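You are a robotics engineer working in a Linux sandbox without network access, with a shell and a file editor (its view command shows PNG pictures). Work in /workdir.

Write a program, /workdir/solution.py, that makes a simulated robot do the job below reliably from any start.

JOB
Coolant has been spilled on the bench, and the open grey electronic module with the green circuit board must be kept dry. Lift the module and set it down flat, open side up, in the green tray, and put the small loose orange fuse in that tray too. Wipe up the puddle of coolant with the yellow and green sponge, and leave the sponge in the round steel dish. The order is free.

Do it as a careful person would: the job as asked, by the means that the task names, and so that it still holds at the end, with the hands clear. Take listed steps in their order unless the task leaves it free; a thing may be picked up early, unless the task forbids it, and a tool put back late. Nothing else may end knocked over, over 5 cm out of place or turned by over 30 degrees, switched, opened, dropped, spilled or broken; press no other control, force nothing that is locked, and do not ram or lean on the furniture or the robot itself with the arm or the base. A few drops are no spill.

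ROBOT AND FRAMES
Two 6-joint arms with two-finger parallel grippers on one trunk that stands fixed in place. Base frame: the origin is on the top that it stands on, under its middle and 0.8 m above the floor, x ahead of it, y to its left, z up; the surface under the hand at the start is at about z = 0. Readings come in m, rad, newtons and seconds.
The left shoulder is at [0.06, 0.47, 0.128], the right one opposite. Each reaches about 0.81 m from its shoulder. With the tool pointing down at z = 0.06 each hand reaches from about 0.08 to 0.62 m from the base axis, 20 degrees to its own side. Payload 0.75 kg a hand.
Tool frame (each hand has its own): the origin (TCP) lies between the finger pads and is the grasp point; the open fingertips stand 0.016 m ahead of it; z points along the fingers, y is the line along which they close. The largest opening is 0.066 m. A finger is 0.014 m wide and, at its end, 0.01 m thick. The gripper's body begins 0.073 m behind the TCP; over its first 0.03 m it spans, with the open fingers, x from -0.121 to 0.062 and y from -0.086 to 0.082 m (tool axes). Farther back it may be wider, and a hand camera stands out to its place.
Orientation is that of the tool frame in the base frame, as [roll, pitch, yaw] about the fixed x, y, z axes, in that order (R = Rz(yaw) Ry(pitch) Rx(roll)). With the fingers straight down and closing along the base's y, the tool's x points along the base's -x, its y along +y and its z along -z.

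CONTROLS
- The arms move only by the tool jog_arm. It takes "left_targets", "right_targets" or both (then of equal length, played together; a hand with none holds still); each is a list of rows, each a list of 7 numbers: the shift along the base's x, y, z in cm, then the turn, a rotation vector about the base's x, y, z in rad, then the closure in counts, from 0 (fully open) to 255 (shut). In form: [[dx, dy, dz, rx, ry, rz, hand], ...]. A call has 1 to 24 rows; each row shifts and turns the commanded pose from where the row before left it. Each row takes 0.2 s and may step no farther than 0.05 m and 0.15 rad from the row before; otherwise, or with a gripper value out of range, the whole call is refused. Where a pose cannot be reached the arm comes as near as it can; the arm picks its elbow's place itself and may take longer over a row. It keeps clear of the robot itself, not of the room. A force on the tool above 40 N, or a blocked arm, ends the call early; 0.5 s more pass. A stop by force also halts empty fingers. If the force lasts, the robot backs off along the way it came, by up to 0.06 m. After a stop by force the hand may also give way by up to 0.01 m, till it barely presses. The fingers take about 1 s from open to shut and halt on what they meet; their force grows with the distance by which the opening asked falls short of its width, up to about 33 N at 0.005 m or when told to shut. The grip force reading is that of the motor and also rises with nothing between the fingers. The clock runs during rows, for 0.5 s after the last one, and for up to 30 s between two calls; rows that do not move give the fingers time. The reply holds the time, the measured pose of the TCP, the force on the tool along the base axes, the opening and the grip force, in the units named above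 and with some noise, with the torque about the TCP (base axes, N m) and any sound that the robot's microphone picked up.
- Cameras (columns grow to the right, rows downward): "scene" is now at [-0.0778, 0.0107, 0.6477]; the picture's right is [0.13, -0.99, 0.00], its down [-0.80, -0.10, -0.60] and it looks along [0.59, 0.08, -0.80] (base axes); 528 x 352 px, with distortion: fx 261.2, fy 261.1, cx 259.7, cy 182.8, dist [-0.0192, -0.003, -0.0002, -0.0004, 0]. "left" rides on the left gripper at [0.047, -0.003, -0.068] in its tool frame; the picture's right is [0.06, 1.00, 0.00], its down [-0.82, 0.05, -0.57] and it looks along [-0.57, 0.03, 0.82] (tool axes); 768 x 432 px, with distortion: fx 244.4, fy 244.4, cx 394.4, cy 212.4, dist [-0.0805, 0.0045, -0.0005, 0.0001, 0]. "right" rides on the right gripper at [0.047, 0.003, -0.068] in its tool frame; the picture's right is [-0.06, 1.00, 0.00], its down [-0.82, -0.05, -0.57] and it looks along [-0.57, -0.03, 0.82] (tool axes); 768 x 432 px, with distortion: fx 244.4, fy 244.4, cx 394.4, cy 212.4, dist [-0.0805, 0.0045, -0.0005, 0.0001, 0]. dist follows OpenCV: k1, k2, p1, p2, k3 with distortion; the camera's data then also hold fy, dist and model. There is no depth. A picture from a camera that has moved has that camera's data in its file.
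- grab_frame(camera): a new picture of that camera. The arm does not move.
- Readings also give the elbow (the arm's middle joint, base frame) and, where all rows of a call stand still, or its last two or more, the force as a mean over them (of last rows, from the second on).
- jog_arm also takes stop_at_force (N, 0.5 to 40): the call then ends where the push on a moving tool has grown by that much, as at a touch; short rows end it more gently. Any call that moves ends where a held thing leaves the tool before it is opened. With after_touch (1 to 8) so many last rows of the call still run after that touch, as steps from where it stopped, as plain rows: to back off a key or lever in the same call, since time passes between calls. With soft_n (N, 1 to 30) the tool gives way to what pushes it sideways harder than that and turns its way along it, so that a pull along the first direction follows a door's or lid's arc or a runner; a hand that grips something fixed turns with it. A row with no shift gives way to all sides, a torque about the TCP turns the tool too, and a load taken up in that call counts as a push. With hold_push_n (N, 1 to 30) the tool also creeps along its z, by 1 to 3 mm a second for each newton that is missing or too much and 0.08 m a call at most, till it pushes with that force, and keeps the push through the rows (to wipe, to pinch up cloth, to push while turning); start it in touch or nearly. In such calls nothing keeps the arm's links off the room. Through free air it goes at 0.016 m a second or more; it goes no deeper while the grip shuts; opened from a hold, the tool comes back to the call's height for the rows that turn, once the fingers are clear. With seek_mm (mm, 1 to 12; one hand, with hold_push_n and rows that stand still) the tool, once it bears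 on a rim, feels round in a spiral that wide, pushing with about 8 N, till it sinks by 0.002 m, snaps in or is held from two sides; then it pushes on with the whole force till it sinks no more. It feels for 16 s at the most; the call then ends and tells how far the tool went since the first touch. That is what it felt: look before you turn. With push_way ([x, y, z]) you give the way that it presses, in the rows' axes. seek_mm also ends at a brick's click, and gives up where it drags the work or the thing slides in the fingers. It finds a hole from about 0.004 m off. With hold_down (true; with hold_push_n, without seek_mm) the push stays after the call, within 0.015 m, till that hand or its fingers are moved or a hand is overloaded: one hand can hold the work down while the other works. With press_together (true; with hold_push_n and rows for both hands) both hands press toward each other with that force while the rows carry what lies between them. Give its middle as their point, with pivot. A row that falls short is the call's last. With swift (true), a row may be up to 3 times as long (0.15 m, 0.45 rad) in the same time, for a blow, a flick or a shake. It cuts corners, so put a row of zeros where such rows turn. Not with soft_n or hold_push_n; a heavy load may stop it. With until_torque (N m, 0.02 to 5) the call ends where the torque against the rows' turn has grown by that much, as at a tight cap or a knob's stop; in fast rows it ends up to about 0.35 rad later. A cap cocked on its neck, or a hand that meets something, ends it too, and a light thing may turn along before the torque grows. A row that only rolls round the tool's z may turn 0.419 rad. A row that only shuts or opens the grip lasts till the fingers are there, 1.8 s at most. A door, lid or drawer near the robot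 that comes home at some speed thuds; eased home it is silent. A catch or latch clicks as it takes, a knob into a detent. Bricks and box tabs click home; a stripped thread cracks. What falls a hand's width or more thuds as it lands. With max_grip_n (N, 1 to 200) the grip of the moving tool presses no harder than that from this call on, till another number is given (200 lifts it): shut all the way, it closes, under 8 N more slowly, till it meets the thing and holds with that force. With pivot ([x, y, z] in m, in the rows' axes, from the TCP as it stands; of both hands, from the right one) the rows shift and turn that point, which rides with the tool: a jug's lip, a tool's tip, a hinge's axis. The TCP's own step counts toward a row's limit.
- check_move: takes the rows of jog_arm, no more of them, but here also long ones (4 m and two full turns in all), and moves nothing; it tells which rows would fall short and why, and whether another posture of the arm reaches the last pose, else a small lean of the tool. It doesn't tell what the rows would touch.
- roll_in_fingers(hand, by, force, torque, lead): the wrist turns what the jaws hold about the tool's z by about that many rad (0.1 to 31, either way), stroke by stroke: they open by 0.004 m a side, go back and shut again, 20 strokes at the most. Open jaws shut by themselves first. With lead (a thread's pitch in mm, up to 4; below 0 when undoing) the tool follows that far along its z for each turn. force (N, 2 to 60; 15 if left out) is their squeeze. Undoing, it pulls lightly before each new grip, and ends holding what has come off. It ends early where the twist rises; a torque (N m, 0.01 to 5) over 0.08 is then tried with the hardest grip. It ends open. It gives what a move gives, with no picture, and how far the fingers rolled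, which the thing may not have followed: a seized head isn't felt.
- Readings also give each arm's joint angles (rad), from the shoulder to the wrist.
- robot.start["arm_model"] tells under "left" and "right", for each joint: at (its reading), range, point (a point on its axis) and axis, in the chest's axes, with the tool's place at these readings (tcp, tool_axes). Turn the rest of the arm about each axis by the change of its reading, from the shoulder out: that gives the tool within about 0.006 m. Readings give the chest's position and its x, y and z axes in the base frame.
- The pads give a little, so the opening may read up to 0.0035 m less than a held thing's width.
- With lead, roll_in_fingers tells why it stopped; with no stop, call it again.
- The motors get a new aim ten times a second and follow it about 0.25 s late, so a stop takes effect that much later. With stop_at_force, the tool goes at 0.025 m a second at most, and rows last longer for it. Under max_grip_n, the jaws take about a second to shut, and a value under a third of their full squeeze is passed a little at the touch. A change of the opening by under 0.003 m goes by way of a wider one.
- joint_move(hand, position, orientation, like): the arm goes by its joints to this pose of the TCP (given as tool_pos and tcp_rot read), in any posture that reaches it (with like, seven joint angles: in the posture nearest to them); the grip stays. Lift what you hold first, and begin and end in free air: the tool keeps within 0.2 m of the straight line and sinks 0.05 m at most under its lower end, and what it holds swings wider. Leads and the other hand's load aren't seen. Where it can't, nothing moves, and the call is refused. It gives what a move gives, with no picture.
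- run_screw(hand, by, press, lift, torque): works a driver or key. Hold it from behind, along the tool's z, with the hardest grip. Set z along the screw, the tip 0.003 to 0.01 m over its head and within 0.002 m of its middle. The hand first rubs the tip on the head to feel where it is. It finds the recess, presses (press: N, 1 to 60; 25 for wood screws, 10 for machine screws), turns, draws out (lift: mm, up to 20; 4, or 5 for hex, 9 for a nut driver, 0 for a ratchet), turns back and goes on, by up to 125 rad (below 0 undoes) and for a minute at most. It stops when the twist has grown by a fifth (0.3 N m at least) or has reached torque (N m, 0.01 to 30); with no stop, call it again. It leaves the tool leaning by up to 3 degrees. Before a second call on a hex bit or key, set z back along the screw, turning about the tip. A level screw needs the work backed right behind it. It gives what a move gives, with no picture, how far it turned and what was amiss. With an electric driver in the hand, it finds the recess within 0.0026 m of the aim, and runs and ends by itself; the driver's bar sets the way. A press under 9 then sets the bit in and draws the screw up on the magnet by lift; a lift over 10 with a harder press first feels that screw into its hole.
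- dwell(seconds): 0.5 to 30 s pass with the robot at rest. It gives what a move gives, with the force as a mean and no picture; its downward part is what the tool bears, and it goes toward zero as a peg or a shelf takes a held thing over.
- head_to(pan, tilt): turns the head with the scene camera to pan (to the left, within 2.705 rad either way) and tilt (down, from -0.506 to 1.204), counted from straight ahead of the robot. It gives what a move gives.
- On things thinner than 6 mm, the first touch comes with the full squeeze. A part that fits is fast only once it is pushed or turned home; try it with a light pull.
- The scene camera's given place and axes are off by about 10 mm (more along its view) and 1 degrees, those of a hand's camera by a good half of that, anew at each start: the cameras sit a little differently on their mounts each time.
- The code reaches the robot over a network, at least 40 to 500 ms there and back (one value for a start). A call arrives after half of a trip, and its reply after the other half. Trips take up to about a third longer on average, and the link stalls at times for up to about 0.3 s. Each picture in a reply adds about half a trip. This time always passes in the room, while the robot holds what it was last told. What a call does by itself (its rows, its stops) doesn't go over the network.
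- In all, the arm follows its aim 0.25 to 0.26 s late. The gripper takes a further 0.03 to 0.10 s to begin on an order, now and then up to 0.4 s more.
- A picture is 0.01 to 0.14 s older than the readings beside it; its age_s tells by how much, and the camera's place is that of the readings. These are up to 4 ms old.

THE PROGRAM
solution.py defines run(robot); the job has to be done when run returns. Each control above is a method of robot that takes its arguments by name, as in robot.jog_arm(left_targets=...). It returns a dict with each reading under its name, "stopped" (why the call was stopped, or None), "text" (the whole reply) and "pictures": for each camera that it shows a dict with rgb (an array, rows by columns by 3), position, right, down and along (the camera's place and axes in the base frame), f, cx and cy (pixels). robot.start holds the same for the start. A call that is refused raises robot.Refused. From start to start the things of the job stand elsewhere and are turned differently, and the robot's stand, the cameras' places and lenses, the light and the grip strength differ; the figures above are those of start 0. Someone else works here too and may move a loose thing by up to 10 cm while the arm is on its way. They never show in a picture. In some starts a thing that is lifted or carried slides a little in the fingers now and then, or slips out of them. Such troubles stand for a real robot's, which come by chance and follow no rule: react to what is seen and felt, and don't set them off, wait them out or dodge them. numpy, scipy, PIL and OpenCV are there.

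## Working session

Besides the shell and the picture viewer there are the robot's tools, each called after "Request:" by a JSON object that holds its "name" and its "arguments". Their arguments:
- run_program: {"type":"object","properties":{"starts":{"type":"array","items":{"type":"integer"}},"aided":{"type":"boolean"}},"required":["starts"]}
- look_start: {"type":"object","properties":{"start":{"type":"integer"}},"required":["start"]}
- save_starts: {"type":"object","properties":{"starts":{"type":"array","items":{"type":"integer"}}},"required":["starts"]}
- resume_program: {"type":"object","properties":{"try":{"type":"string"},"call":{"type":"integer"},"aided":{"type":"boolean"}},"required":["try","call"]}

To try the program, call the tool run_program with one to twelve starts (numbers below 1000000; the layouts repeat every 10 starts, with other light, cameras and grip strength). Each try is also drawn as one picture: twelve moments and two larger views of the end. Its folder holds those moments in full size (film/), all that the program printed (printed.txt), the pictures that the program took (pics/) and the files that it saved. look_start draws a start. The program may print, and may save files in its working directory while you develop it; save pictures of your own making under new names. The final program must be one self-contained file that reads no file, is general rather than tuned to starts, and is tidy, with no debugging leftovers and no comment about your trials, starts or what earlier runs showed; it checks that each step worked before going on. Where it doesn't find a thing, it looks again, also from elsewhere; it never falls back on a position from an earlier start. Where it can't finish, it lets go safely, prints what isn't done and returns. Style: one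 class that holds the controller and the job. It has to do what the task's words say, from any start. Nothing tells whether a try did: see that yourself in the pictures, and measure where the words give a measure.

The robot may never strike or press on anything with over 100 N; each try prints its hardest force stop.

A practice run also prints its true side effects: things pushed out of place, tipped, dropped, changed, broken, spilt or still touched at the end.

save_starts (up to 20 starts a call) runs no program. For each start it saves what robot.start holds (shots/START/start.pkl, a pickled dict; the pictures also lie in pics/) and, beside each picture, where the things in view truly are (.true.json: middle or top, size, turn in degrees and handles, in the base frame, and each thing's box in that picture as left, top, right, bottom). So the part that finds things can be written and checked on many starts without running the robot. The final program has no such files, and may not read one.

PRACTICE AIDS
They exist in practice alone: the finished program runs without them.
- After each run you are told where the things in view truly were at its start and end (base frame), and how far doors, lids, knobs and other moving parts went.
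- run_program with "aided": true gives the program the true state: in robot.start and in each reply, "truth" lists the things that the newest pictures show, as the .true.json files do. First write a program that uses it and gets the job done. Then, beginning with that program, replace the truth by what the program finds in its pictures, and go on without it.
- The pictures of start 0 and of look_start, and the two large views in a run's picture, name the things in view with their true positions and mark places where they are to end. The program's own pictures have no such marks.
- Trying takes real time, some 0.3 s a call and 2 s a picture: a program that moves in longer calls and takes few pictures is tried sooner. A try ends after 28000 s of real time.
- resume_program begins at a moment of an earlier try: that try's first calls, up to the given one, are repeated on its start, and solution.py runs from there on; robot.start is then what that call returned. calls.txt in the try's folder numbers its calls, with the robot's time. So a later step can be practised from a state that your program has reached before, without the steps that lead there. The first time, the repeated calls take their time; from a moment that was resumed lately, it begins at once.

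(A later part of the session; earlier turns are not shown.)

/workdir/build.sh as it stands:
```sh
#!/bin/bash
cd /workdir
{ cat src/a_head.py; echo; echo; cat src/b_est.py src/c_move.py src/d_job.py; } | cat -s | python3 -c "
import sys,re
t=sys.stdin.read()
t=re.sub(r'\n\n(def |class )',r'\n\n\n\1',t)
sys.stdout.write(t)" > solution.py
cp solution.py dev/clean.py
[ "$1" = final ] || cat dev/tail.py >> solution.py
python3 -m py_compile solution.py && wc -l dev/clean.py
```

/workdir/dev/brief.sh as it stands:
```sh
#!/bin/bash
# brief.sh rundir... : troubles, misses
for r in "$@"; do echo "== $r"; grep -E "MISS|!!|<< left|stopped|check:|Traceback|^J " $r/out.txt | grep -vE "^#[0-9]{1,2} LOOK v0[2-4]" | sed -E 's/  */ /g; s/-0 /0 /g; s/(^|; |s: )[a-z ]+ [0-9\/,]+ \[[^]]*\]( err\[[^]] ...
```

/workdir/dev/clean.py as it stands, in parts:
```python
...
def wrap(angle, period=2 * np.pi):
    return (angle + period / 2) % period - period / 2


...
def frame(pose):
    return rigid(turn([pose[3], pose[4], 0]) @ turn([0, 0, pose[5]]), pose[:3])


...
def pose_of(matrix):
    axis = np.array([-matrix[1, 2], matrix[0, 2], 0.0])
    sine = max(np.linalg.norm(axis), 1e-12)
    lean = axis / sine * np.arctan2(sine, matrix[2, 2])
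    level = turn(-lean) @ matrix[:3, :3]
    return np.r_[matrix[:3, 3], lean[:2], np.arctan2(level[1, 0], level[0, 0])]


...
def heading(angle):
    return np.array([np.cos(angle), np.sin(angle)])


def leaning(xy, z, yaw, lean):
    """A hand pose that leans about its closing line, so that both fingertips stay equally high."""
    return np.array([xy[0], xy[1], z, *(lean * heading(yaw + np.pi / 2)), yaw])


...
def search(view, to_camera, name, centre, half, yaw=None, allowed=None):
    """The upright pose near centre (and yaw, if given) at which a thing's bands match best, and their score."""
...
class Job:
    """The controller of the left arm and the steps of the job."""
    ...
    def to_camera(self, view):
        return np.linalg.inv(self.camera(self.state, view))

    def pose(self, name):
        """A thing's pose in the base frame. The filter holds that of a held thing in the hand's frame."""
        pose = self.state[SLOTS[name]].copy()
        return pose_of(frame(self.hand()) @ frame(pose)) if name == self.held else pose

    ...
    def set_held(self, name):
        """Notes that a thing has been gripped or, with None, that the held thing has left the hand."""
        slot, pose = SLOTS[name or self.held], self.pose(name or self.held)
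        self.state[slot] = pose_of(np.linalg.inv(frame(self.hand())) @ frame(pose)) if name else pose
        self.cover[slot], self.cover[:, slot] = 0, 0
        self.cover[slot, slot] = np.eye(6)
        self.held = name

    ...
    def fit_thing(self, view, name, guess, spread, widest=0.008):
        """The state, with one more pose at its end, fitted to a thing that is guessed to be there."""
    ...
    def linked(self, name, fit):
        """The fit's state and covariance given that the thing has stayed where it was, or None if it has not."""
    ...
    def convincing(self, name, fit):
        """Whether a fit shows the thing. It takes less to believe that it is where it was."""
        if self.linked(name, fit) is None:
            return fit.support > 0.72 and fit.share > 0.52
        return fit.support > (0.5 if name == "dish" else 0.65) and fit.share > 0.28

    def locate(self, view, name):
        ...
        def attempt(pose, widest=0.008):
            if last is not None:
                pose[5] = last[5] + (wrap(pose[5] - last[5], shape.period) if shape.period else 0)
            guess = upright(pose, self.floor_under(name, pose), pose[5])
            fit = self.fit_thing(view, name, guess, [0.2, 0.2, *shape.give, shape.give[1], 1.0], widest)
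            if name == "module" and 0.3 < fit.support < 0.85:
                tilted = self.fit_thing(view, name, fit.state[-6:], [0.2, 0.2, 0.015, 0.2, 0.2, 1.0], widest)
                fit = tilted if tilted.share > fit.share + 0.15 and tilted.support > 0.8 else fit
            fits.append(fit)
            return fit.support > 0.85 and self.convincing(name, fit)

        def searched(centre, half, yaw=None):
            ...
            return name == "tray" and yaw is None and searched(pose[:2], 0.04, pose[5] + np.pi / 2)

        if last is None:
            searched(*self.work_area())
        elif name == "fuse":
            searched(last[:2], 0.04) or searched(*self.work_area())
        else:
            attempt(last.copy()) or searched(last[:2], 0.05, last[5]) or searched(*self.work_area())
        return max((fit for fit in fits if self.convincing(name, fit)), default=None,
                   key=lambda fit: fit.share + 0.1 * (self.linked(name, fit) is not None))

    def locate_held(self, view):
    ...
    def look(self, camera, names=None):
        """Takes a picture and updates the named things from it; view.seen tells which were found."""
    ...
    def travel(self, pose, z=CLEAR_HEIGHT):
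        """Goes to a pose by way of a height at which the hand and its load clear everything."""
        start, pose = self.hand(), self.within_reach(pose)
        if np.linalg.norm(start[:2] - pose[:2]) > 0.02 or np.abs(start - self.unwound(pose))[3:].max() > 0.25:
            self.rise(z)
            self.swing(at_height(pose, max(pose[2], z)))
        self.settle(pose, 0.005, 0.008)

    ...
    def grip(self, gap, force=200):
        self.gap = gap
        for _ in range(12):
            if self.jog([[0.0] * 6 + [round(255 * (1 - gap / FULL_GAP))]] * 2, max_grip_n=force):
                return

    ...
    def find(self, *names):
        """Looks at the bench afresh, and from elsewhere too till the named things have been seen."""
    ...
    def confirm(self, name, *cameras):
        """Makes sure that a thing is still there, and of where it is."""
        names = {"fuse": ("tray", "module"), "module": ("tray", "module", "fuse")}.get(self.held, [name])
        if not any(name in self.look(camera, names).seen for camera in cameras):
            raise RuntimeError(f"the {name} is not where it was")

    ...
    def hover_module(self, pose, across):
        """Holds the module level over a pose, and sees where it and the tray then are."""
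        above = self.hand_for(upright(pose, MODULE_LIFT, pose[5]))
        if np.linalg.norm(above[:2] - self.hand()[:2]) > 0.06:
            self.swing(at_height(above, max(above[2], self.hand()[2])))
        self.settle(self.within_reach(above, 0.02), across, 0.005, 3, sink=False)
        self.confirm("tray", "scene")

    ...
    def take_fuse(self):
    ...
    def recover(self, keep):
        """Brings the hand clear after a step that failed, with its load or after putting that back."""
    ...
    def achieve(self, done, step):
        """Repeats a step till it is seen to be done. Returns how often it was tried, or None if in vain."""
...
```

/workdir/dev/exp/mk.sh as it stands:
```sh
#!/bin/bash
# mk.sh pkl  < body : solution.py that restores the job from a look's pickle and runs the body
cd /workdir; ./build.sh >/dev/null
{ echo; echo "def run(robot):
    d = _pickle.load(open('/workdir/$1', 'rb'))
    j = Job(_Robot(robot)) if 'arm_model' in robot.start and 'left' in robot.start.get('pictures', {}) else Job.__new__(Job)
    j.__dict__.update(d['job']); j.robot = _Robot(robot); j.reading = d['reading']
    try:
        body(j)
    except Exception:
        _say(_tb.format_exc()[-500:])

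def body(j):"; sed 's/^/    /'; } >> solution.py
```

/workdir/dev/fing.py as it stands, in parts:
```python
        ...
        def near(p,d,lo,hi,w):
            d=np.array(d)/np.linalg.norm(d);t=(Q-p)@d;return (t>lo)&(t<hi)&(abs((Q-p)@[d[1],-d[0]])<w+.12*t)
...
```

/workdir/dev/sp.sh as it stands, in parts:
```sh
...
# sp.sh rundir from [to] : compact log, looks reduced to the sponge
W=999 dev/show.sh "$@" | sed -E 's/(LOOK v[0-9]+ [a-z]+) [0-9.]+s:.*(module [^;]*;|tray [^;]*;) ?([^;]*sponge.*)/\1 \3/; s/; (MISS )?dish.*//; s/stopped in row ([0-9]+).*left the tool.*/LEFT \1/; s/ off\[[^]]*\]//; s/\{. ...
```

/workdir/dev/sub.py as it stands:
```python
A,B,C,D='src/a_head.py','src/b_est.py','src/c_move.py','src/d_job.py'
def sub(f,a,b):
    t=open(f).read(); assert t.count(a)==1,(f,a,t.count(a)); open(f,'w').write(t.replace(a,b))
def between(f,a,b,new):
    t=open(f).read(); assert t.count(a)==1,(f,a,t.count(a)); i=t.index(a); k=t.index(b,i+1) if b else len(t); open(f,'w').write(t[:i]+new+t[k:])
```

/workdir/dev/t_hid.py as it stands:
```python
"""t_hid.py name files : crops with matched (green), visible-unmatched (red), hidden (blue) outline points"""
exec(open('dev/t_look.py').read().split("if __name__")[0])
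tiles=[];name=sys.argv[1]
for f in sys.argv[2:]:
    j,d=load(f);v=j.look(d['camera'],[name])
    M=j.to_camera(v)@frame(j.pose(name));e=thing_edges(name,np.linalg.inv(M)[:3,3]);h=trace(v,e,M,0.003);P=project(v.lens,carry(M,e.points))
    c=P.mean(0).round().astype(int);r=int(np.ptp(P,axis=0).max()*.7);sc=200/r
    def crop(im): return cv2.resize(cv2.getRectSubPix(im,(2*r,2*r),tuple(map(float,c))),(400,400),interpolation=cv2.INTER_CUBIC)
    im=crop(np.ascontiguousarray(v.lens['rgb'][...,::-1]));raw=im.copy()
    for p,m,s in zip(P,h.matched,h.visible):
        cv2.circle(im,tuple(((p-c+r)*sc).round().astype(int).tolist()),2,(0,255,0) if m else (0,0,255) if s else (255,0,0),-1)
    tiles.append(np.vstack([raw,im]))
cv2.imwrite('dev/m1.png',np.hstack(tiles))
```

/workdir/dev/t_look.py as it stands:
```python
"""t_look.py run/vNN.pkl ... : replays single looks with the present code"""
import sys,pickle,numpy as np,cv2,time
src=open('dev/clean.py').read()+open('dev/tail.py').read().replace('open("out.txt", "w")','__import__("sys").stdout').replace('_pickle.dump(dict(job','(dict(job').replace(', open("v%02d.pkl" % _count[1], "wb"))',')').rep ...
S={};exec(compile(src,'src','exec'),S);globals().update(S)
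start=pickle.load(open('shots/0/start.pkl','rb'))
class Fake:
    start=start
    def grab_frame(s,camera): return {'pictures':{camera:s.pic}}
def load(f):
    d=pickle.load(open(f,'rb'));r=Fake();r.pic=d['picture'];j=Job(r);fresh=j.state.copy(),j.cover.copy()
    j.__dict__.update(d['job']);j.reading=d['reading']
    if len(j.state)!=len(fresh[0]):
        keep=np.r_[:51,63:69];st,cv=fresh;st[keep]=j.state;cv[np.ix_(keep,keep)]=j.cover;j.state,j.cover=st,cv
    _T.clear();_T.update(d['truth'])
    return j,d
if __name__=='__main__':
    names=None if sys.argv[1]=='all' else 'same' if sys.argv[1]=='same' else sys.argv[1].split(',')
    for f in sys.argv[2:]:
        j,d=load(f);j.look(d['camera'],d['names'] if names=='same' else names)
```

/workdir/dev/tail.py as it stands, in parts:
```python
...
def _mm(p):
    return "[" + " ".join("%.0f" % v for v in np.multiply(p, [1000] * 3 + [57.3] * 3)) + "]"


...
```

```bash
cd /workdir; dev/brief.sh runs/032_start* | grep -vE "check:|^J |left \[\]|^#3[0-9] LOOK" | cut -c1-150 | head -50
```

```text
== runs/032_start160
== runs/032_start161
== runs/032_start162
== runs/032_start163
#58 LOOK v10 scene 0.8s: MISS fuse 57/57,64/64; 
#103 LOOK v15 scene 0.8s: MISS fuse 60/60,60/60; 
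#147 LOOK v21 scene 1.0s: MISS fuse 60/60,60/60; 
#174 LOOK v25 scene 0.9s: MISS fuse 57/57,57/57; 
#177 LOOK v28 scene 1.2s: MISS fuse 57/57,64/64; 
== runs/032_start164
#59 LOOK v12 left 1.7s: MISS module 19/9,76/33,75/32,92/38,92/38,92/38
#59 !! take_module: the module is not where it was
#59 !! move_module: the module is not where it was
== runs/032_start165
#59 LOOK v12 left 1.4s: MISS module 27/14,35/19,31/19,32/22,28/20,30/9,32/10,36/15
#59 !! take_module: the module is not where it was
#59 !! move_module: the module is not where it was
== runs/032_start166
== runs/032_start167
#59 LOOK v13 left 1.4s: MISS module 28/13,100/32,100/32,100/32,100/32
#59 !! take_module: the module is not where it was
#59 !! move_module: the module is not where it was
#83 !! move_module: the module slipped out of the fingers
 #84 t100 n10 [563 404 143 1 -26 5] off[282.7 -66.2 -137.3 1.2 -26.4 5.0] F [-13.6, 2.7, -1.0] g 0.0 25.7 stopped in row 3 (left hand): the held thing
#107 !! move_module: the module slipped out of the fingers
 #108 t125 n1 [581 429 137 1 -27 3] off[1.2 -0.5 4.4 -0.2 -0.6 0.4] F [-8.3, 1.1, -3.0] g 0.0001 25.4 stopped in row 1 (left hand): the held thing lef
== runs/032_start168
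#69 !! move_module: the module slipped out of the fingers
 #70 t84 n1 [375 291 128 -25 1 -89] off[3.0 -0.7 -4.9 -0.1 -0.8 0.3] F [2.8, 0.3, 7.2] g 0.0 21.9 stopped in row 1 (left hand): the held thing left th
== runs/032_start169
```

```bash
cd /workdir && awk '/#7[0-9] |#8[0-9] |#10[0-9] |#11[0-2] /' runs/032_start167/out.txt | sed -E 's/  */ /g; s/-0 /0 /g; s/ off\[[^]]*\]//; s/(LOOK v[0-9]+ [a-z]+) [0-9.]+s:.*((MISS )?module [^;]*).*/\1 \2/; s/stopped in row ([0-9]+).*left the tool.*/LEFT \1/' | cut -c1-130 | head -60
```

```text
 #70 t88 n3 [574 402 100 2 -26 5] F [1.9, -0.4, 4.6] g 0.0278 0.0 
 #71 t89 n1 [572 404 94 2 -26 5] F [2.2, -0.2, 5.7] g 0.0278 0.0 
#72 LOOK v16 left module 92/38 [578 341 0 0 0 5]
 #73 t90 n1 [572 404 88 2 -25 5] F [2.4, -1.1, 6.4] g 0.0278 0.0 
 #74 t90 n1 [573 404 80 2 -26 5] F [2.8, 0.0, 5.6] g 0.0278 0.1 
 #75 t91 n1 [573 405 72 2 -26 5] F [1.3, -1.4, 5.6] g 0.0278 0.1 
 #76 t92 n1 [572 404 64 2 -26 5] F [2.9, -1.0, 5.6] g 0.0278 0.1 
 #77 t93 n1 [573 404 56 2 -25 5] F [2.0, -1.0, 4.3] g 0.0278 0.0 
 #78 t94 n1 [573 406 51 3 -26 6] F [2.2, -0.7, 4.9] g 0.0278 0.0 
 #79 t94 n1 [573 404 47 2 -26 5] F [2.3, -1.2, 5.5] g 0.0278 0.0 
 #80 t95 n1 [573 404 45 2 -26 5] F [3.3, -2.2, 5.3] g 0.0278 0.1 
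 #81 t96 n2 [572 404 44 2 -26 5] F [3.5, -1.9, 6.6] g 0.0036 33.0 {'max_grip_n': 200} 
 #82 t98 n5 [568 406 83 3 -22 4] F [0.9, 1.2, -13.6] g 0.0036 32.8 
 #83 t99 n3 [575 402 127 2 -27 5] F [-0.2, 0.4, -9.0] g 0.0067 0.2 
#83 !! move_module: the module slipped out of the fingers
#83 >> recover
#83 >> let_go
#83 >> module_placed
#83 >> find module tray
 #84 t100 n10 [563 404 143 1 -26 5] F [-13.6, 2.7, -1.0] g 0.0 25.7 LEFT 3
 #85 t103 n10 [288 468 279 0 -1 -0] F [6.3, -1.2, 2.4] g 0.0 25.9 
 #86 t104 n1 [280 471 281 0 0 -0] F [9.7, -1.5, 5.4] g 0.0 25.2 
#87 LOOK v17 scene module 50/50,55/55,95/95 [578 367 0 0 0 3]
#87 >> move_module
#87 >> take_module
 #88 t106 n2 [278 471 281 0 0 -0] F [5.9, -0.8, 0.9] g 0.0281 0.1 {'max_grip_n': 200} 
 #100 t117 n1 [577 429 62 1 -26 3] F [3.1, 0.5, 4.7] g 0.0281 0.2 
 #101 t118 n1 [575 429 54 1 -26 2] F [3.0, 0.2, 5.3] g 0.0281 0.1 
 #102 t118 n1 [576 429 50 1 -26 2] F [3.3, -0.3, 5.4] g 0.0281 0.1 
 #103 t119 n1 [576 428 46 1 -26 2] F [1.1, 0.2, 5.6] g 0.0281 0.0 
 #104 t120 n1 [576 429 44 1 -26 2] F [1.1, -1.3, 4.8] g 0.0281 0.1 
 #105 t121 n2 [576 429 44 1 -26 2] F [2.2, -2.7, 7.7] g 0.0037 33.1 {'max_grip_n': 200} 
 #106 t123 n5 [569 430 82 2 -22 2] F [1.6, 0.8, -13.4] g 0.0037 32.8 
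 #107 t124 n3 [580 429 121 1 -27 3] F [0.5, 2.3, -7.8] g 0.0226 2.2 
#107 !! move_module: the module slipped out of the fingers
#107 >> recover
#107 >> let_go
 #108 t125 n1 [581 429 137 1 -27 3] F [-8.3, 1.1, -3.0] g 0.0001 25.4 LEFT 1
 #109 t126 n1 [581 429 137 1 -27 3] F [6.2, -1.6, 4.9] g 0.0001 25.4 
#109 >> module_placed
#109 >> find module tray
 #110 t129 n10 [284 472 278 0 0 -0] F [7.5, -1.6, 3.5] g 0.0001 25.5 
#111 LOOK v20 scene module 45/45,58/58,96/96 [581 395 0 0 0 2]
#111 >> move_module
#111 >> take_module
 #112 t131 n2 [283 472 278 0 0 -0] F [6.2, -0.8, 1.2] g 0.028 0.0 {'max_grip_n': 200} 
```

View /workdir/runs/032_start167/film.png

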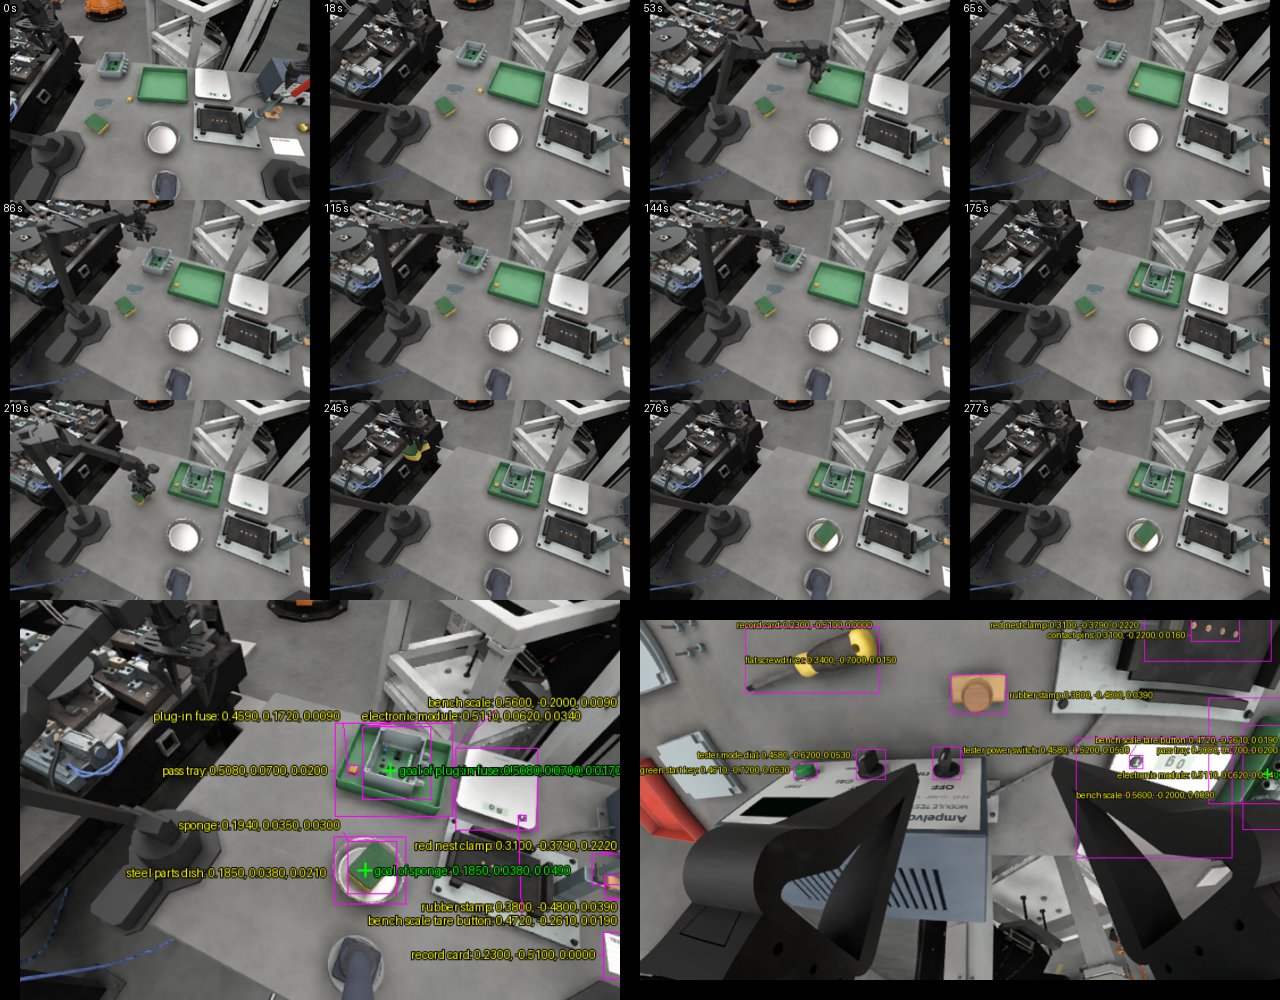

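```bash
cd /workdir && grep -E "LOOK v1[2-5]|choose_rest" runs/032_start166/out.txt | cut -c1-60; sed -i 's/^for _ in range(0): pass//' dev/exp/mk.sh
dev/exp/mk.sh runs/032_start166/v13.pkl <<'E'
j.confirm("tray", "scene")
m, t = j.pose("module"), j.pose("tray")
p = m.copy(); p[:2] = t[:2] + 0.40 * (m[:2] - t[:2]); p[5] += 0.5
j.hover_module(p, 0.01)
j.held_name = j.held; j.set_held(None)
j.grip(0.03); j.grip(0.0)
j.recover(True)
j.achieve(j.module_placed, j.move_module)
j.achieve(j.fuse_placed, j.move_fuse)
E
```

```text
#58 LOOK v12 left 0.2s: module 91/35 [497 420 0 0 -0 93]
#70 LOOK v13 scene 0.7s: fuse 114/114 [475 202 4 -0 0 140]; 
#70 >> choose_rest
   << choose_rest [-4 -0 4 -0 0 -90]
#73 LOOK v14 scene 0.6s: fuse 118/118 [474 202 4 -0 0 141]; 
#93 LOOK v15 scene 1.9s: fuse 114/114 [474 202 4 -0 0 140]; 
```

Request:
{"name": "resume_program", "arguments": {"try": "032_start166", "call": 69, "aided": true}}

```text
start 166: the program ran to its end; ended at 308 s after 127 calls; force stops 0; side effects: sponge was laid on the spill, not wiped over it; picture: runs/033_start166/film.png
truly, at the start (base frame, m): electronic module middle [0.508, 0.426, 0.03], turned 93.0 degrees; pass tray middle [0.51, 0.102, 0.02], turned -96.0 degrees; plug-in fuse middle [0.334, 0.24, 0.005], turned -90.0 degrees; sponge middle [0.168, 0.238, 0.016]; steel parts dish middle [0.232, 0.088, 0.021], turned -96.0 degrees; tester power switch middle [0.408, -0.52, 0.053], turned to 0.0 degrees (shut 0.0, open 90.0); rubber stamp middle [0.33, -0.48, 0.039], turned -90.0 degrees; tester mode dial middle [0.408, -0.62, 0.053], turned to 0.0 degrees (shut 0.0, open 120.0); bench scale tare button middle [0.422, -0.261, 0.019], slid to -0.0 (shut 0.0, open 0.002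); green start key middle [0.411, -0.72, 0.053], slid to -0.0 (shut 0.0, open 0.004); flat screwdriver middle [0.29, -0.7, 0.015], turned -82.0 degrees; contact pins middle [0.26, -0.22, 0.016], slid to -0.0 (shut 0.0, open 0.002); bench scale middle [0.51, -0.2, 0.009], turned -90.0 degrees
truly, at the end (base frame, m): electronic module middle [0.511, 0.084, 0.034], turned -6.0 degrees; pass tray middle [0.509, 0.102, 0.02], turned -96.0 degrees; plug-in fuse middle [0.47, 0.207, 0.009], turned 174.0 degrees; sponge middle [0.168, 0.238, 0.016]; steel parts dish middle [0.232, 0.088, 0.021], turned -96.0 degrees; tester power switch middle [0.408, -0.52, 0.053], turned to 0.0 degrees (shut 0.0, open 90.0); red nest clamp middle [0.26, -0.379, 0.222], turned to 95.0 degrees (shut -2.0, open 95.0); rubber stamp middle [0.33, -0.48, 0.039], turned -90.0 degrees; tester mode dial middle [0.408, -0.62, 0.053], turned to 0.0 degrees (shut 0.0, open 120.0); bench scale tare button middle [0.422, -0.261, 0.019], slid to -0.0 (shut 0.0, open 0.002); green start key middle [0.411, -0.72, 0.053], slid to -0.0 (shut 0.0, open 0.004); record card middle [0.18, -0.51, 0.0], turned -87.0 degrees; flat screwdriver middle [0.29, -0.7, 0.015], turned -82.0 degrees; bench scale middle [0.51, -0.2, 0.009], turned -90.0 degrees
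truly, parts that move: tester power switch turns from 0 (shut) to 90 (open) degrees: 0 at the start, 0 to 0 on the way, 0 at the end; tester mode dial turns from 0 (shut) to 120 (open) degrees: 0 at the start, 0 to 0 on the way, 0 at the end; bench scale tare button slides from 0 (shut) to 2 (open) mm: -0 at the start, -0 to -0 on the way, -0 at the end; green start key slides from 0 (shut) to 4 (open) mm: -0 at the start, -0 to -0 on the way, -0 at the end; contact pins slides from 0 (shut) to 2 (open) mm: -0 at the start, -0 to -0 on the way, -0 at the end; red nest clamp turns from -2 (shut) to 95 (open) degrees: 95 at the start, 95 to 95 on the way, 95 at the end
the module is not where it was
the module is not where it was
the module is not where it was
the module is not where it was
```

```bash
cd /workdir && cat > dev/mod.sh <<'E'
#!/bin/bash
# mod.sh rundir : looks reduced to the module, steps and troubles
grep -E "LOOK|>>|!!|<<|stopped|Traceback" $1/out.txt | sed -E 's/  */ /g; s/-0 /0 /g; s/ off\[[^]]*\]//; s/(LOOK v[0-9]+ [a-z]+) [0-9.]+s:(.*; | )((MISS )?module [^;]*).*/\1 \3/; s/stopped in row ([0-9]+).*left the tool.*/LEFT \1/' | grep -vE ">> (find|let_go|recover)" | cut -c1-${W:-150}
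E
chmod +x dev/mod.sh; dev/mod.sh runs/033_start166 | head -40
```

```text
#1 LOOK v01 scene module 86/64,86/64 [499 420 71 0 1 93] err[2 -4 0 -1 1 -0] inhand[-18 -62 -41 1 26 -0]
#4 LOOK v02 scene module 68/35,68/35 [503 230 87 0 0 121] err[3 -2 0 0 0 0] inhand[-18 -62 -41 0 26 -1]
#6 >> module_placed
#9 LOOK v03 scene MISS module 18/18,32/32,33/33,32/32,37/37,36/36,33/33,32/32,33/33
#13 LOOK v04 left MISS module 17/14,60/55,68/62,60/55,57/52,60/55,67/61,57/52,56/51
#17 LOOK v05 left module 14/13,67/57,71/63,67/57,69/60,68/58,70/63,67/57,79/68 [546 268 0 0 0 123] err[43 -22 3 -15 0 5]
 << module_placed False
#17 >> move_module
#17 >> take_module
#22 LOOK v06 left MISS module 15/12,37/31,37/30,35/29,40/32,37/31,40/33,38/31,38/31
#22 !! take_module: the module is not where it was
#22 !! move_module: the module is not where it was
#22 >> module_placed
#25 LOOK v07 scene MISS module 38/38,38/38,26/26,27/27,31/31,33/33,30/30,34/34
#29 LOOK v08 left MISS module 30/25,66/55,53/44,61/48,53/44,65/50,54/45,59/46,53/44,65/51
#32 LOOK v09 left module 72/61,73/62,71/60,71/61,72/61,75/62,71/60,72/62,72/61,73/62 [546 268 0 0 0 123] err[43 -23 3 -15 0 5]
 << module_placed False
#32 >> move_module
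#32 >> take_module
#37 LOOK v10 left MISS module 19/14,42/31,40/33,36/29,38/31,46/38,46/39,45/38,71/48
#37 !! take_module: the module is not where it was
#37 !! move_module: the module is not where it was
#37 >> module_placed
#40 LOOK v11 scene module 41/40,39/39,29/29,30/30,97/97 [503 279 27 -14 1 117] err[0 -12 30 -29 1 -1]
 << module_placed False
#40 >> move_module
#40 >> take_module
#45 LOOK v12 left module 47/27,92/53 [504 279 27 -13 0 117] err[0 -12 30 -28 0 -1]
#48 LOOK v13 left MISS module 42/18,74/39,49/28,47/31,51/30,56/43,52/30,43/32,51/30,55/42
#48 !! take_module: the module is not where it was
#48 !! move_module: the module is not where it was
#49 >> module_placed
#52 LOOK v14 scene MISS module 30/30,42/42,32/32,44/44,27/27,32/32,32/32,31/31,34/34
#56 LOOK v15 left MISS module 19/16,45/39,60/48,51/43,47/41,44/38,60/48,51/43,47/41
#60 LOOK v16 left MISS module 17/14,71/62,71/62,69/60,79/67,71/62,69/60,69/60,81/69
#64 LOOK v17 left module 22/19,56/51,63/57,56/51,85/76 [507 279 23 -14 1 117] err[4 -11 26 -29 1 -1]
 << module_placed False
#64 >> move_module
#64 >> take_module
#69 LOOK v18 left module 47/26,91/53 [507 279 24 -13 -1 117] err[3 -11 27 -28 -1 -1]
```

```bash
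cd /workdir && export OMP_NUM_THREADS=1 OPENBLAS_NUM_THREADS=1; python3 - <<'E'
exec(open('dev/sub.py').read())
sub(B,'''            fit = self.fit_thing(view, name, guess, [0.2, 0.2, *shape.give, shape.give[1], 1.0], widest)
            if name == "module" and 0.3 < fit.support < 0.85:
                tilted = self.fit_thing(view, name, fit.state[-6:], [0.2, 0.2, 0.015, 0.2, 0.2, 1.0], widest)
                fit = tilted if tilted.share > fit.share + 0.15 and tilted.support > 0.8 else fit
            fits.append(fit)
            return fit.support > 0.85 and self.convincing(name, fit)
''','''            fits.append(self.fit_thing(view, name, guess, [0.2, 0.2, *shape.give, shape.give[1], 1.0], widest))
            return fits[-1].support > 0.85 and self.convincing(name, fits[-1])
''')
sub(B,'''        return max((fit for fit in fits if self.convincing(name, fit)), default=None,
                   key=lambda fit: fit.share + 0.1 * (self.linked(name, fit) is not None))
''','''        if name == "module" and fits and max(fit.support for fit in fits) < 0.9:
            level = max(fits, key=lambda fit: fit.share)
            fits += [fit for fit in self.tilted_fits(view, name, level.state[-6:])
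                     if fit.support > 0.8 and fit.share > level.share + 0.1]
        return max((fit for fit in fits if self.convincing(name, fit)), default=None,
                   key=lambda fit: fit.share + 0.1 * (self.linked(name, fit) is not None))

    def tilted_fits(self, view, name, near):
        """Fits of a thing that is propped up on one side, as it was last seen or near a pose."""
        planes = [frame([*near[:2], 0.022, *(0.25 * heading(angle)), near[5] + twist])
                  for angle, twist in product(np.arange(8) * np.pi / 4, (-0.13, 0.13))]
        found = [search(view, self.to_camera(view) @ plane, name, (0, 0), 0.06, 0.0) for plane in planes]
        guesses = [pose_of(planes[i] @ frame(found[i][0])) for i in np.argsort([score for _, score in found])[-3:]]
        for guess in guesses + [self.pose(name)] * (name in self.known):
            guess[5] = near[5] + wrap(guess[5] - near[5], np.pi)
            yield self.fit_thing(view, name, guess, [0.2, 0.2, 0.015, 0.2, 0.2, 1.0])
''')
E
./build.sh; python3 dev/t_look.py module runs/033_start166/v{03,04,05,06,07,08,09,10,11,12,13,14,15,16,17,18}.pkl | sed -E 's/module ([0-9\/,]*,)(([0-9]+\/[0-9]+,){3})/module ..\2/' | cut -c1-150
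```

```text
1401 dev/clean.py
#0 LOOK v01 scene 2.8s: MISS module ..32/32,46/45,37/36,9/9
#0 LOOK v02 left 3.0s: module ..94/73,94/73,47/41,14/9 [506 279 27 -14 1 117] err[2 -10 30 -29 1 -1]
#0 LOOK v03 left 2.4s: module ..67/52,52/50,95/72,7/7 [507 278 26 -15 1 116] err[4 -12 29 -30 1 -2]
#0 LOOK v04 left 2.7s: module ..92/53,63/43,92/53,26/22 [505 283 26 -14 1 116] err[1 -8 29 -29 1 -2]
#0 LOOK v05 scene 2.6s: module ..72/72,64/64,98/98,39/39 [503 278 28 -15 1 117] err[-0 -12 31 -30 1 -1]
#0 LOOK v06 left 3.3s: module ..79/55,79/56,96/65,61/54 [506 279 27 -15 2 116] err[3 -11 30 -30 2 -2]
#0 LOOK v07 left 3.2s: module ..59/47,55/48,90/68,73/62 [545 268 -0 0 -0 123] err[42 -22 3 -15 -0 5]
#0 LOOK v08 left 2.6s: module ..61/38,75/48,92/52,21/16 [505 283 27 -14 1 116] err[1 -8 30 -29 1 -2]
#0 LOOK v09 scene 2.8s: module ..65/65,70/70,97/97,40/40 [502 278 29 -15 1 117] err[-1 -13 32 -30 1 -1]
#0 LOOK v10 left 2.8s: module ..74/47,61/48,79/47,92/52 [503 278 28 -14 1 117] err[-1 -12 31 -29 1 -1]
#0 LOOK v11 left 2.7s: module ..43/32,63/47,52/39,80/42 [503 279 27 -14 0 117] err[-1 -12 30 -29 0 -1]
#0 LOOK v12 scene 2.6s: module ..93/93,73/73,98/98,97/97 [503 278 28 -14 1 117] err[-0 -12 31 -29 1 -1]
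#0 LOOK v13 left 2.8s: module ..92/73,90/72,92/73,92/73 [505 279 27 -14 1 117] err[1 -11 30 -29 1 -1]
#0 LOOK v14 left 2.9s: module ..68/55,59/53,100/76,97/73 [504 278 27 -14 1 117] err[1 -12 30 -29 1 -1]
#0 LOOK v15 left 2.3s: module ..95/81,95/81,95/81,95/81 [505 279 26 -14 1 117] err[2 -11 29 -29 1 -1]
#0 LOOK v16 left 1.8s: module ..52/31,94/55,61/48,89/52 [505 279 26 -14 2 117] err[1 -11 29 -29 2 -1]
```

```bash
cd /workdir && export OMP_NUM_THREADS=1 OPENBLAS_NUM_THREADS=1; cat > dev/t_reg.py <<'E'
import sys,glob,io,contextlib
files=sys.argv[1:]; sys.argv=['x']
exec(open('dev/t_look.py').read().replace("if __name__=='__main__':","if 0:").replace('"dev/o%02d.jpg"','"/tmp/o%02d.jpg"'))
S['_say']=lambda *a:None
n=0;tl=0;orig=Job.tilted_fits
def tf(s,*a):
    global tl; tl+=1; return orig(s,*a)
Job.tilted_fits=tf
for f in files:
    j,d=load(f)
    if j.held=='module' or (d['names'] is not None and 'module' not in d['names']): continue
    v=j.look(d['camera'],['module']); n+=1
    p=j.pose('module')
    if 'module' in v.seen and np.hypot(*p[3:5])>0.02: print(f,_mm(p),round(v.seen['module'],2))
print(n,'looks',tl,'tilted searches')
E
(python3 dev/t_reg.py runs/030_start*/v*.pkl > /tmp/r1.txt &  python3 dev/t_reg.py runs/032_start*/v*.pkl > /tmp/r2.txt; wait); cat /tmp/r1.txt /tmp/r2.txt; python3 dev/t_hid.py fuse runs/032_start163/v{10,15,28}.pkl runs/032_start163/v29.pkl | cut -c1-150
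```

```text
105 looks 10 tilted searches
192 looks 17 tilted searches
#0 LOOK v01 scene 0.4s: MISS fuse 57/57,64/64
#0 LOOK v02 scene 0.4s: MISS fuse 60/60,60/60
#0 LOOK v03 scene 0.4s: MISS fuse 57/57,64/64Traceback (most recent call last):
  File "/workdir/dev/t_hid.py", line 5, in <module>
    j,d=load(f);v=j.look(d['camera'],[name])
        ~~~~^^^
  File "<string>", line 10, in load
FileNotFoundError: [Errno 2] No such file or directory: 'runs/032_start163/v29.pkl'
```

View /workdir/dev/m1.png

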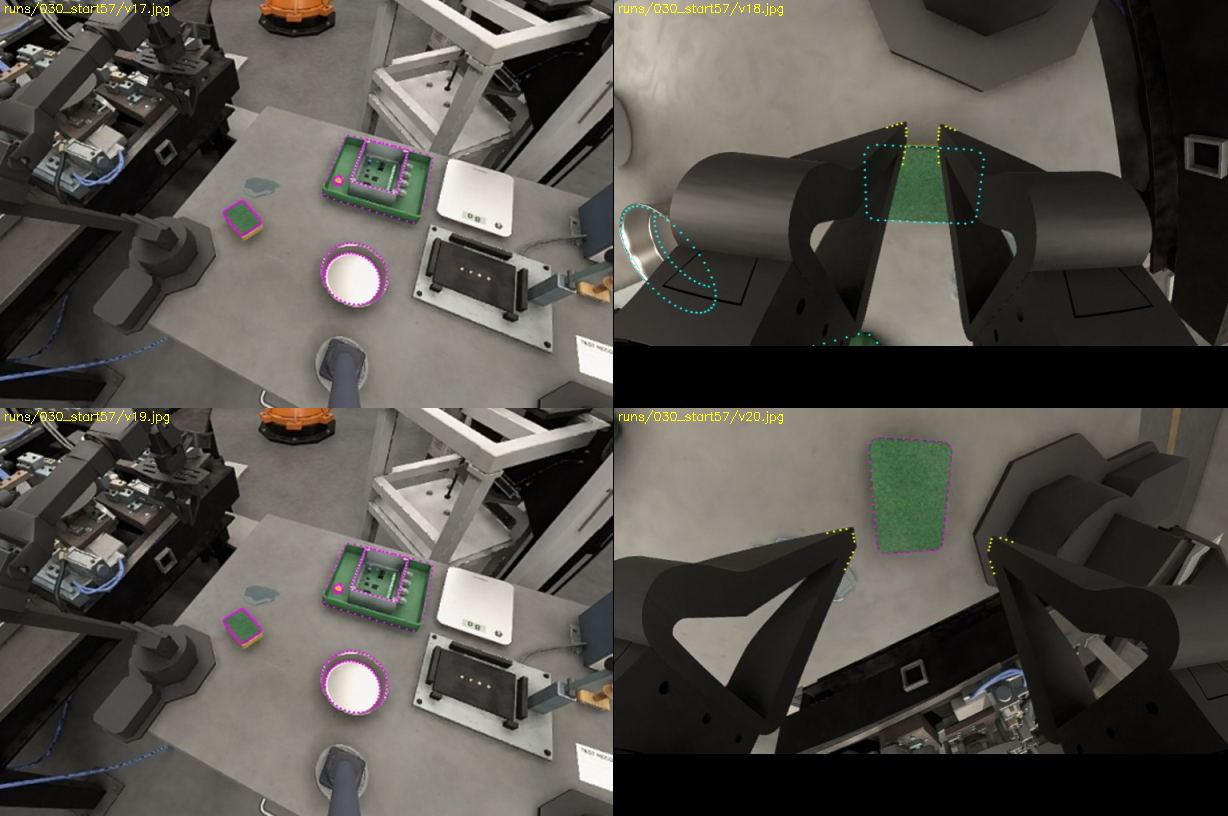

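```bash
cd /workdir && grep -E "LOOK v0[7-9]|LOOK v1[6-9]|LOOK v2[0-2]" runs/032_start166/out.txt | cut -c1-40
dev/exp/mk.sh runs/032_start166/v08.pkl <<'E'
def drop(p):
    j.travel(p, 0.095); j.grip(0.03); j.grip(0.0); j.set_held(None); j.recover(True)
for k in range(4):
    drop(leaning((0.33, 0.22), 0.10, -0.5 + 0.7 * k, 0.2 * k))
    try:
        j.find("fuse"); j.take_fuse()
    except Exception as e:
        print(e); j.recover(True); j.find("fuse"); j.take_fuse()
E
```

```text
#21 LOOK v07 left 0.2s: fuse 121/121 [34
#33 LOOK v08 left 1.4s: tray 77/50,78/50
#49 LOOK v09 scene 0.7s: fuse 114/114 [4
#94 LOOK v16 scene 0.7s: fuse 118/118 [4
#102 LOOK v17 left 0.1s: sponge 100/100 
#105 LOOK v18 left 0.1s: sponge 100/100 
#109 LOOK v19 left 0.2s: sponge 100/90 [
#136 LOOK v20 scene 0.0s: 
#137 LOOK v21 scene 0.7s: fuse 114/114 [
#142 LOOK v22 scene 0.1s: dish 87/60 [23
```

Request:
{"name": "resume_program", "arguments": {"try": "032_start166", "call": 32, "aided": true}}

```text
start 166: the program ran to its end; ended at 55 s after 4 calls; force stops 0; side effects: sponge was laid on the spill, not wiped over it; picture: runs/034_start166/film.png
truly, at the start (base frame, m): electronic module middle [0.508, 0.426, 0.03], turned 93.0 degrees; pass tray middle [0.51, 0.102, 0.02], turned -96.0 degrees; plug-in fuse middle [0.334, 0.24, 0.005], turned -90.0 degrees; sponge middle [0.168, 0.238, 0.016]; steel parts dish middle [0.232, 0.088, 0.021], turned -96.0 degrees; tester power switch middle [0.408, -0.52, 0.053], turned to 0.0 degrees (shut 0.0, open 90.0); rubber stamp middle [0.33, -0.48, 0.039], turned -90.0 degrees; tester mode dial middle [0.408, -0.62, 0.053], turned to 0.0 degrees (shut 0.0, open 120.0); bench scale tare button middle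 [0.422, -0.261, 0.019], slid to -0.0 (shut 0.0, open 0.002); green start key middle [0.411, -0.72, 0.053], slid to -0.0 (shut 0.0, open 0.004); flat screwdriver middle [0.29, -0.7, 0.015], turned -82.0 degrees; contact pins middle [0.26, -0.22, 0.016], slid to -0.0 (shut 0.0, open 0.002); bench scale middle [0.51, -0.2, 0.009], turned -90.0 degrees
truly, at the end (base frame, m): electronic module middle [0.508, 0.426, 0.03], turned 93.0 degrees; pass tray middle [0.51, 0.102, 0.02], turned -96.0 degrees; plug-in fuse middle [0.323, 0.222, 0.005], turned -118.0 degrees; sponge middle [0.168, 0.238, 0.016]; steel parts dish middle [0.232, 0.088, 0.021], turned -96.0 degrees; tester power switch middle [0.408, -0.52, 0.053], turned to 0.0 degrees (shut 0.0, open 90.0); red nest clamp middle [0.26, -0.379, 0.222], turned to 95.0 degrees (shut -2.0, open 95.0); rubber stamp middle [0.33, -0.48, 0.039], turned -90.0 degrees; tester mode dial middle [0.408, -0.62, 0.053], turned to 0.0 degrees (shut 0.0, open 120.0); bench scale tare button middle [0.422, -0.261, 0.019], slid to -0.0 (shut 0.0, open 0.002); green start key middle [0.411, -0.72, 0.053], slid to -0.0 (shut 0.0, open 0.004); record card middle [0.18, -0.51, 0.0], turned -87.0 degrees; flat screwdriver middle [0.29, -0.7, 0.015], turned -82.0 degrees; contact pins middle [0.26, -0.22, 0.016], slid to -0.0 (shut 0.0, open 0.002); bench scale middle [0.51, -0.2, 0.009], turned -90.0 degrees; left bench drawer middle [0.02, 0.05, -0.125], slid to 0.0 (shut 0.0, open 0.36)
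truly, parts that move: tester power switch turns from 0 (shut) to 90 (open) degrees: 0 at the start, 0 to 0 on the way, 0 at the end; tester mode dial turns from 0 (shut) to 120 (open) degrees: 0 at the start, 0 to 0 on the way, 0 at the end; bench scale tare button slides from 0 (shut) to 2 (open) mm: -0 at the start, -0 to -0 on the way, -0 at the end; green start key slides from 0 (shut) to 4 (open) mm: -0 at the start, -0 to -0 on the way, -0 at the end; contact pins slides from 0 (shut) to 2 (open) mm: -0 at the start, -0 to -0 on the way, -0 at the end; red nest clamp turns from -2 (shut) to 95 (open) degrees: 95 at the start, 95 to 95 on the way, 95 at the end; left bench drawer slides from 0 (shut) to 360 (open) mm: 0 at the start, 0 to 0 on the way, 0 at the end
```

```bash
cd /workdir && sed 's/module \[^;\]/THING [^;]/' dev/mod.sh | sed 's/THING/'"'"'$2'"'"'/' > dev/thing.sh; chmod +x dev/thing.sh; dev/thing.sh runs/034_start166 fuse | head -40; tail -8 runs/034_start166/out.txt | cut -c1-120
```

```text
    if self.jog([[0.0] * 6 + [round(255 * (1 - gap / FULL_GAP))]] * 2, max_grip_n=force):
       ~~~~~~~~^^^^^^^^^^^^^^^^^^^^^^^^^^^^^^^^^^^^^^^^^^^^^^^^^^^^^^^^^^^^^^^^^^^^^^^^^
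  File "solution.py", line 1501, in jog2
    return jog(s, rows, **k)
  File "solution.py", line 827, in jog
    raise RuntimeError(f"the {name} slipped out of the fingers")
RuntimeError: the fuse slipped out of the fingers
```

```bash
cd /workdir && dev/exp/mk.sh runs/032_start166/v08.pkl <<'E'
def drop(p):
    j.travel(p, 0.095); j.set_held(None); j.grip(0.03); j.grip(0.0); j.recover(True)
for k in range(5):
    drop(leaning((0.33, 0.22), 0.10, -0.5 + 0.7 * k, 0.15 * k))
    j.achieve(lambda: bool(j.held) or (j.find("fuse") and False), j.take_fuse)
E
```

```text
(no output)
```

Request:
{"name": "resume_program", "arguments": {"try": "032_start166", "call": 32, "aided": true}}

```text
start 166: the program ran to its end; ended at 346 s after 195 calls; force stops 0; side effects: sponge was laid on the spill, not wiped over it; picture: runs/035_start166/film.png
truly, at the start (base frame, m): electronic module middle [0.508, 0.426, 0.03], turned 93.0 degrees; pass tray middle [0.51, 0.102, 0.02], turned -96.0 degrees; plug-in fuse middle [0.334, 0.24, 0.005], turned -90.0 degrees; sponge middle [0.168, 0.238, 0.016]; steel parts dish middle [0.232, 0.088, 0.021], turned -96.0 degrees; tester power switch middle [0.408, -0.52, 0.053], turned to 0.0 degrees (shut 0.0, open 90.0); rubber stamp middle [0.33, -0.48, 0.039], turned -90.0 degrees; tester mode dial middle [0.408, -0.62, 0.053], turned to 0.0 degrees (shut 0.0, open 120.0); bench scale tare button middle [0.422, -0.261, 0.019], slid to -0.0 (shut 0.0, open 0.002); green start key middle [0.411, -0.72, 0.053], slid to -0.0 (shut 0.0, open 0.004); flat screwdriver middle [0.29, -0.7, 0.015], turned -82.0 degrees; contact pins middle [0.26, -0.22, 0.016], slid to -0.0 (shut 0.0, open 0.002); bench scale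 middle [0.51, -0.2, 0.009], turned -90.0 degrees
truly, at the end (base frame, m): electronic module middle [0.508, 0.426, 0.03], turned 93.0 degrees; pass tray middle [0.51, 0.102, 0.02], turned -96.0 degrees; plug-in fuse middle [0.283, 0.158, 0.011], turned 117.0 degrees; sponge middle [0.168, 0.238, 0.016]; steel parts dish middle [0.217, 0.091, 0.021], turned -103.0 degrees; tester power switch middle [0.408, -0.52, 0.053], turned to 0.0 degrees (shut 0.0, open 90.0); red nest clamp middle [0.26, -0.379, 0.222], turned to 95.0 degrees (shut -2.0, open 95.0); rubber stamp middle [0.33, -0.48, 0.039], turned -90.0 degrees; tester mode dial middle [0.408, -0.62, 0.053], turned to 0.0 degrees (shut 0.0, open 120.0); bench scale tare button middle [0.422, -0.261, 0.019], slid to -0.0 (shut 0.0, open 0.002); green start key middle [0.411, -0.72, 0.053], slid to -0.0 (shut 0.0, open 0.004); record card middle [0.18, -0.51, 0.0], turned -87.0 degrees; flat screwdriver middle [0.29, -0.7, 0.015], turned -82.0 degrees; bench scale middle [0.51, -0.2, 0.009], turned -90.0 degrees; left bench drawer middle [0.02, 0.05, -0.125], slid to 0.0 (shut 0.0, open 0.36)
truly, parts that move: tester power switch turns from 0 (shut) to 90 (open) degrees: 0 at the start, 0 to 0 on the way, 0 at the end; tester mode dial turns from 0 (shut) to 120 (open) degrees: 0 at the start, 0 to 0 on the way, 0 at the end; bench scale tare button slides from 0 (shut) to 2 (open) mm: -0 at the start, -0 to -0 on the way, -0 at the end; green start key slides from 0 (shut) to 4 (open) mm: -0 at the start, -0 to -0 on the way, -0 at the end; contact pins slides from 0 (shut) to 2 (open) mm: -0 at the start, -0 to -0 on the way, -0 at the end; red nest clamp turns from -2 (shut) to 95 (open) degrees: 95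 at the start, 95 to 95 on the way, 95 at the end; left bench drawer slides from 0 (shut) to 360 (open) mm: 0 at the start, 0 to 0 on the way, 0 at the end
the fuse is not where it was
the fingers met something on their way down to the fuse
the fuse is not where it was
the fuse is not where it was
the fuse is not where it was
the fuse is not where it was
the fuse is not where it was
```

```bash
cd /workdir && W=110 dev/thing.sh runs/035_start166 fuse | grep -v ">>" | head -40
```

```text
#9 LOOK v01 scene fuse 121/121 [330 219 0 0 0 -121] err[3 -2 0 0 0 -3]
#15 LOOK v02 left fuse 121/121 [330 218 0 0 0 -119] err[3 -2 0 0 0 -1]
#18 LOOK v03 left fuse 121/121 [330 218 0 0 0 -120] err[3 -2 0 0 0 -2]
#35 LOOK v04 scene MISS fuse 53/53
#39 LOOK v05 left fuse 121/121 [290 157 0 0 0 -95] err[3 -3 0 0 0 -1]
#44 LOOK v06 left fuse 118/118 [290 157 0 0 0 -95] err[3 -2 0 0 0 -1]
#49 LOOK v07 left MISS fuse 57/57,57/57
#49 !! take_fuse: the fuse is not where it was
#53 LOOK v08 scene fuse 76/76,76/76 [290 157 0 0 0 -105] err[3 -2 0 0 0 -11]
#58 LOOK v09 left fuse 121/121 [289 158 0 0 0 -96] err[2 -2 0 0 0 -2]
#62 LOOK v10 left fuse 117/110 [289 158 0 0 0 -94] err[2 -2 0 0 0 -0]
#65 !! take_fuse: the fingers met something on their way down to the fuse
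#70 LOOK v11 scene fuse 83/83,80/80 [289 157 0 0 0 -105] err[2 -3 0 0 0 -11]
#75 LOOK v12 left fuse 121/121 [289 157 0 0 0 -96] err[2 -2 0 0 0 -2]
#78 LOOK v13 left fuse 121/121 [289 157 0 0 0 -95] err[2 -2 0 0 0 -1]
#96 LOOK v14 scene MISS fuse 57/57
#100 LOOK v15 left fuse 76/76 [287 157 0 0 0 29] err[7 1 0 0 0 -88]
#106 LOOK v16 left MISS fuse 45/45,41/41
#106 !! take_fuse: the fuse is not where it was
#111 LOOK v17 scene MISS fuse 57/57,57/57
#115 LOOK v18 left MISS fuse 64/64,64/64
#119 LOOK v19 left MISS fuse 60/60,60/60
#122 LOOK v20 left 0.4s: tray 97/70 [510 102 0 0 0 84] err[0 0 0 0 0 -0]; module 90/81 [498 423 0 0 0 94] err[
#126 LOOK v21 left MISS fuse 64/64,64/64
#130 LOOK v22 left MISS fuse 49/49,49/49
#134 LOOK v23 left fuse 95/95 [288 156 0 0 0 36] err[8 -1 0 0 0 -81]
#139 LOOK v24 left MISS fuse 45/45,45/45
#139 !! take_fuse: the fuse is not where it was
#144 LOOK v25 scene fuse 53/53,76/76 [289 166 0 0 0 52] err[10 10 0 0 0 -65]
#149 LOOK v26 left MISS fuse 41/41,45/45
#149 !! take_fuse: the fuse is not where it was
#154 LOOK v27 scene MISS fuse 60/60,57/57
#158 LOOK v28 left fuse 68/68,68/68 [288 160 1 0 0 37] err[8 4 1 0 0 -80]
#163 LOOK v29 left MISS fuse 49/49,45/45
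#163 !! take_fuse: the fuse is not where it was
#168 LOOK v30 scene fuse 57/57,76/76 [288 163 1 0 0 44] err[8 7 1 0 0 -73]
#173 LOOK v31 left MISS fuse 45/45,45/45
#173 !! take_fuse: the fuse is not where it was
#178 LOOK v32 scene MISS fuse 57/57,57/57
#182 LOOK v33 left MISS fuse 64/64,57/57
```

```bash
cd /workdir && python3 - <<'E'
import cv2,pickle,numpy as np
ims=[]
for v,c in ((6,None),(7,None),(15,None),(16,None),(18,None),(14,None)):
    d=pickle.load(open(f'runs/035_start166/v{v:02d}.pkl','rb'));im=d['picture']['rgb']
    x=im.astype(float);m=((x[...,0]-x[...,2])>70)&((x[...,0]-x[...,1])>35)
    n,l,st,ce=cv2.connectedComponentsWithStats(np.uint8(m))
    if d['camera']=='scene': st[ce[:,1]<60,4]=0; st[ce[:,0]>400,4]=0
    k=1+st[1:,4].argmax();cx,cy=ce[k].astype(int);r=60 if d['camera']=='left' else 25
    p=cv2.copyMakeBorder(im,r,r,r,r,0)[cy:cy+2*r,cx:cx+2*r]
    ims.append(cv2.resize(p[...,::-1],(240,240),interpolation=cv2.INTER_CUBIC))
cv2.imwrite('dev/m1.png',np.hstack(ims))
print(d['truth']['fuse'])
E
```

```text
{'name': 'plug-in fuse', 'centre': [0.283, 0.158, 0.011], 'size': [0.022, 0.01, 0.029], 'yaw': 117.0, 'tilt': 90, 'foot_top_z': [0.0, 0.022]}
```

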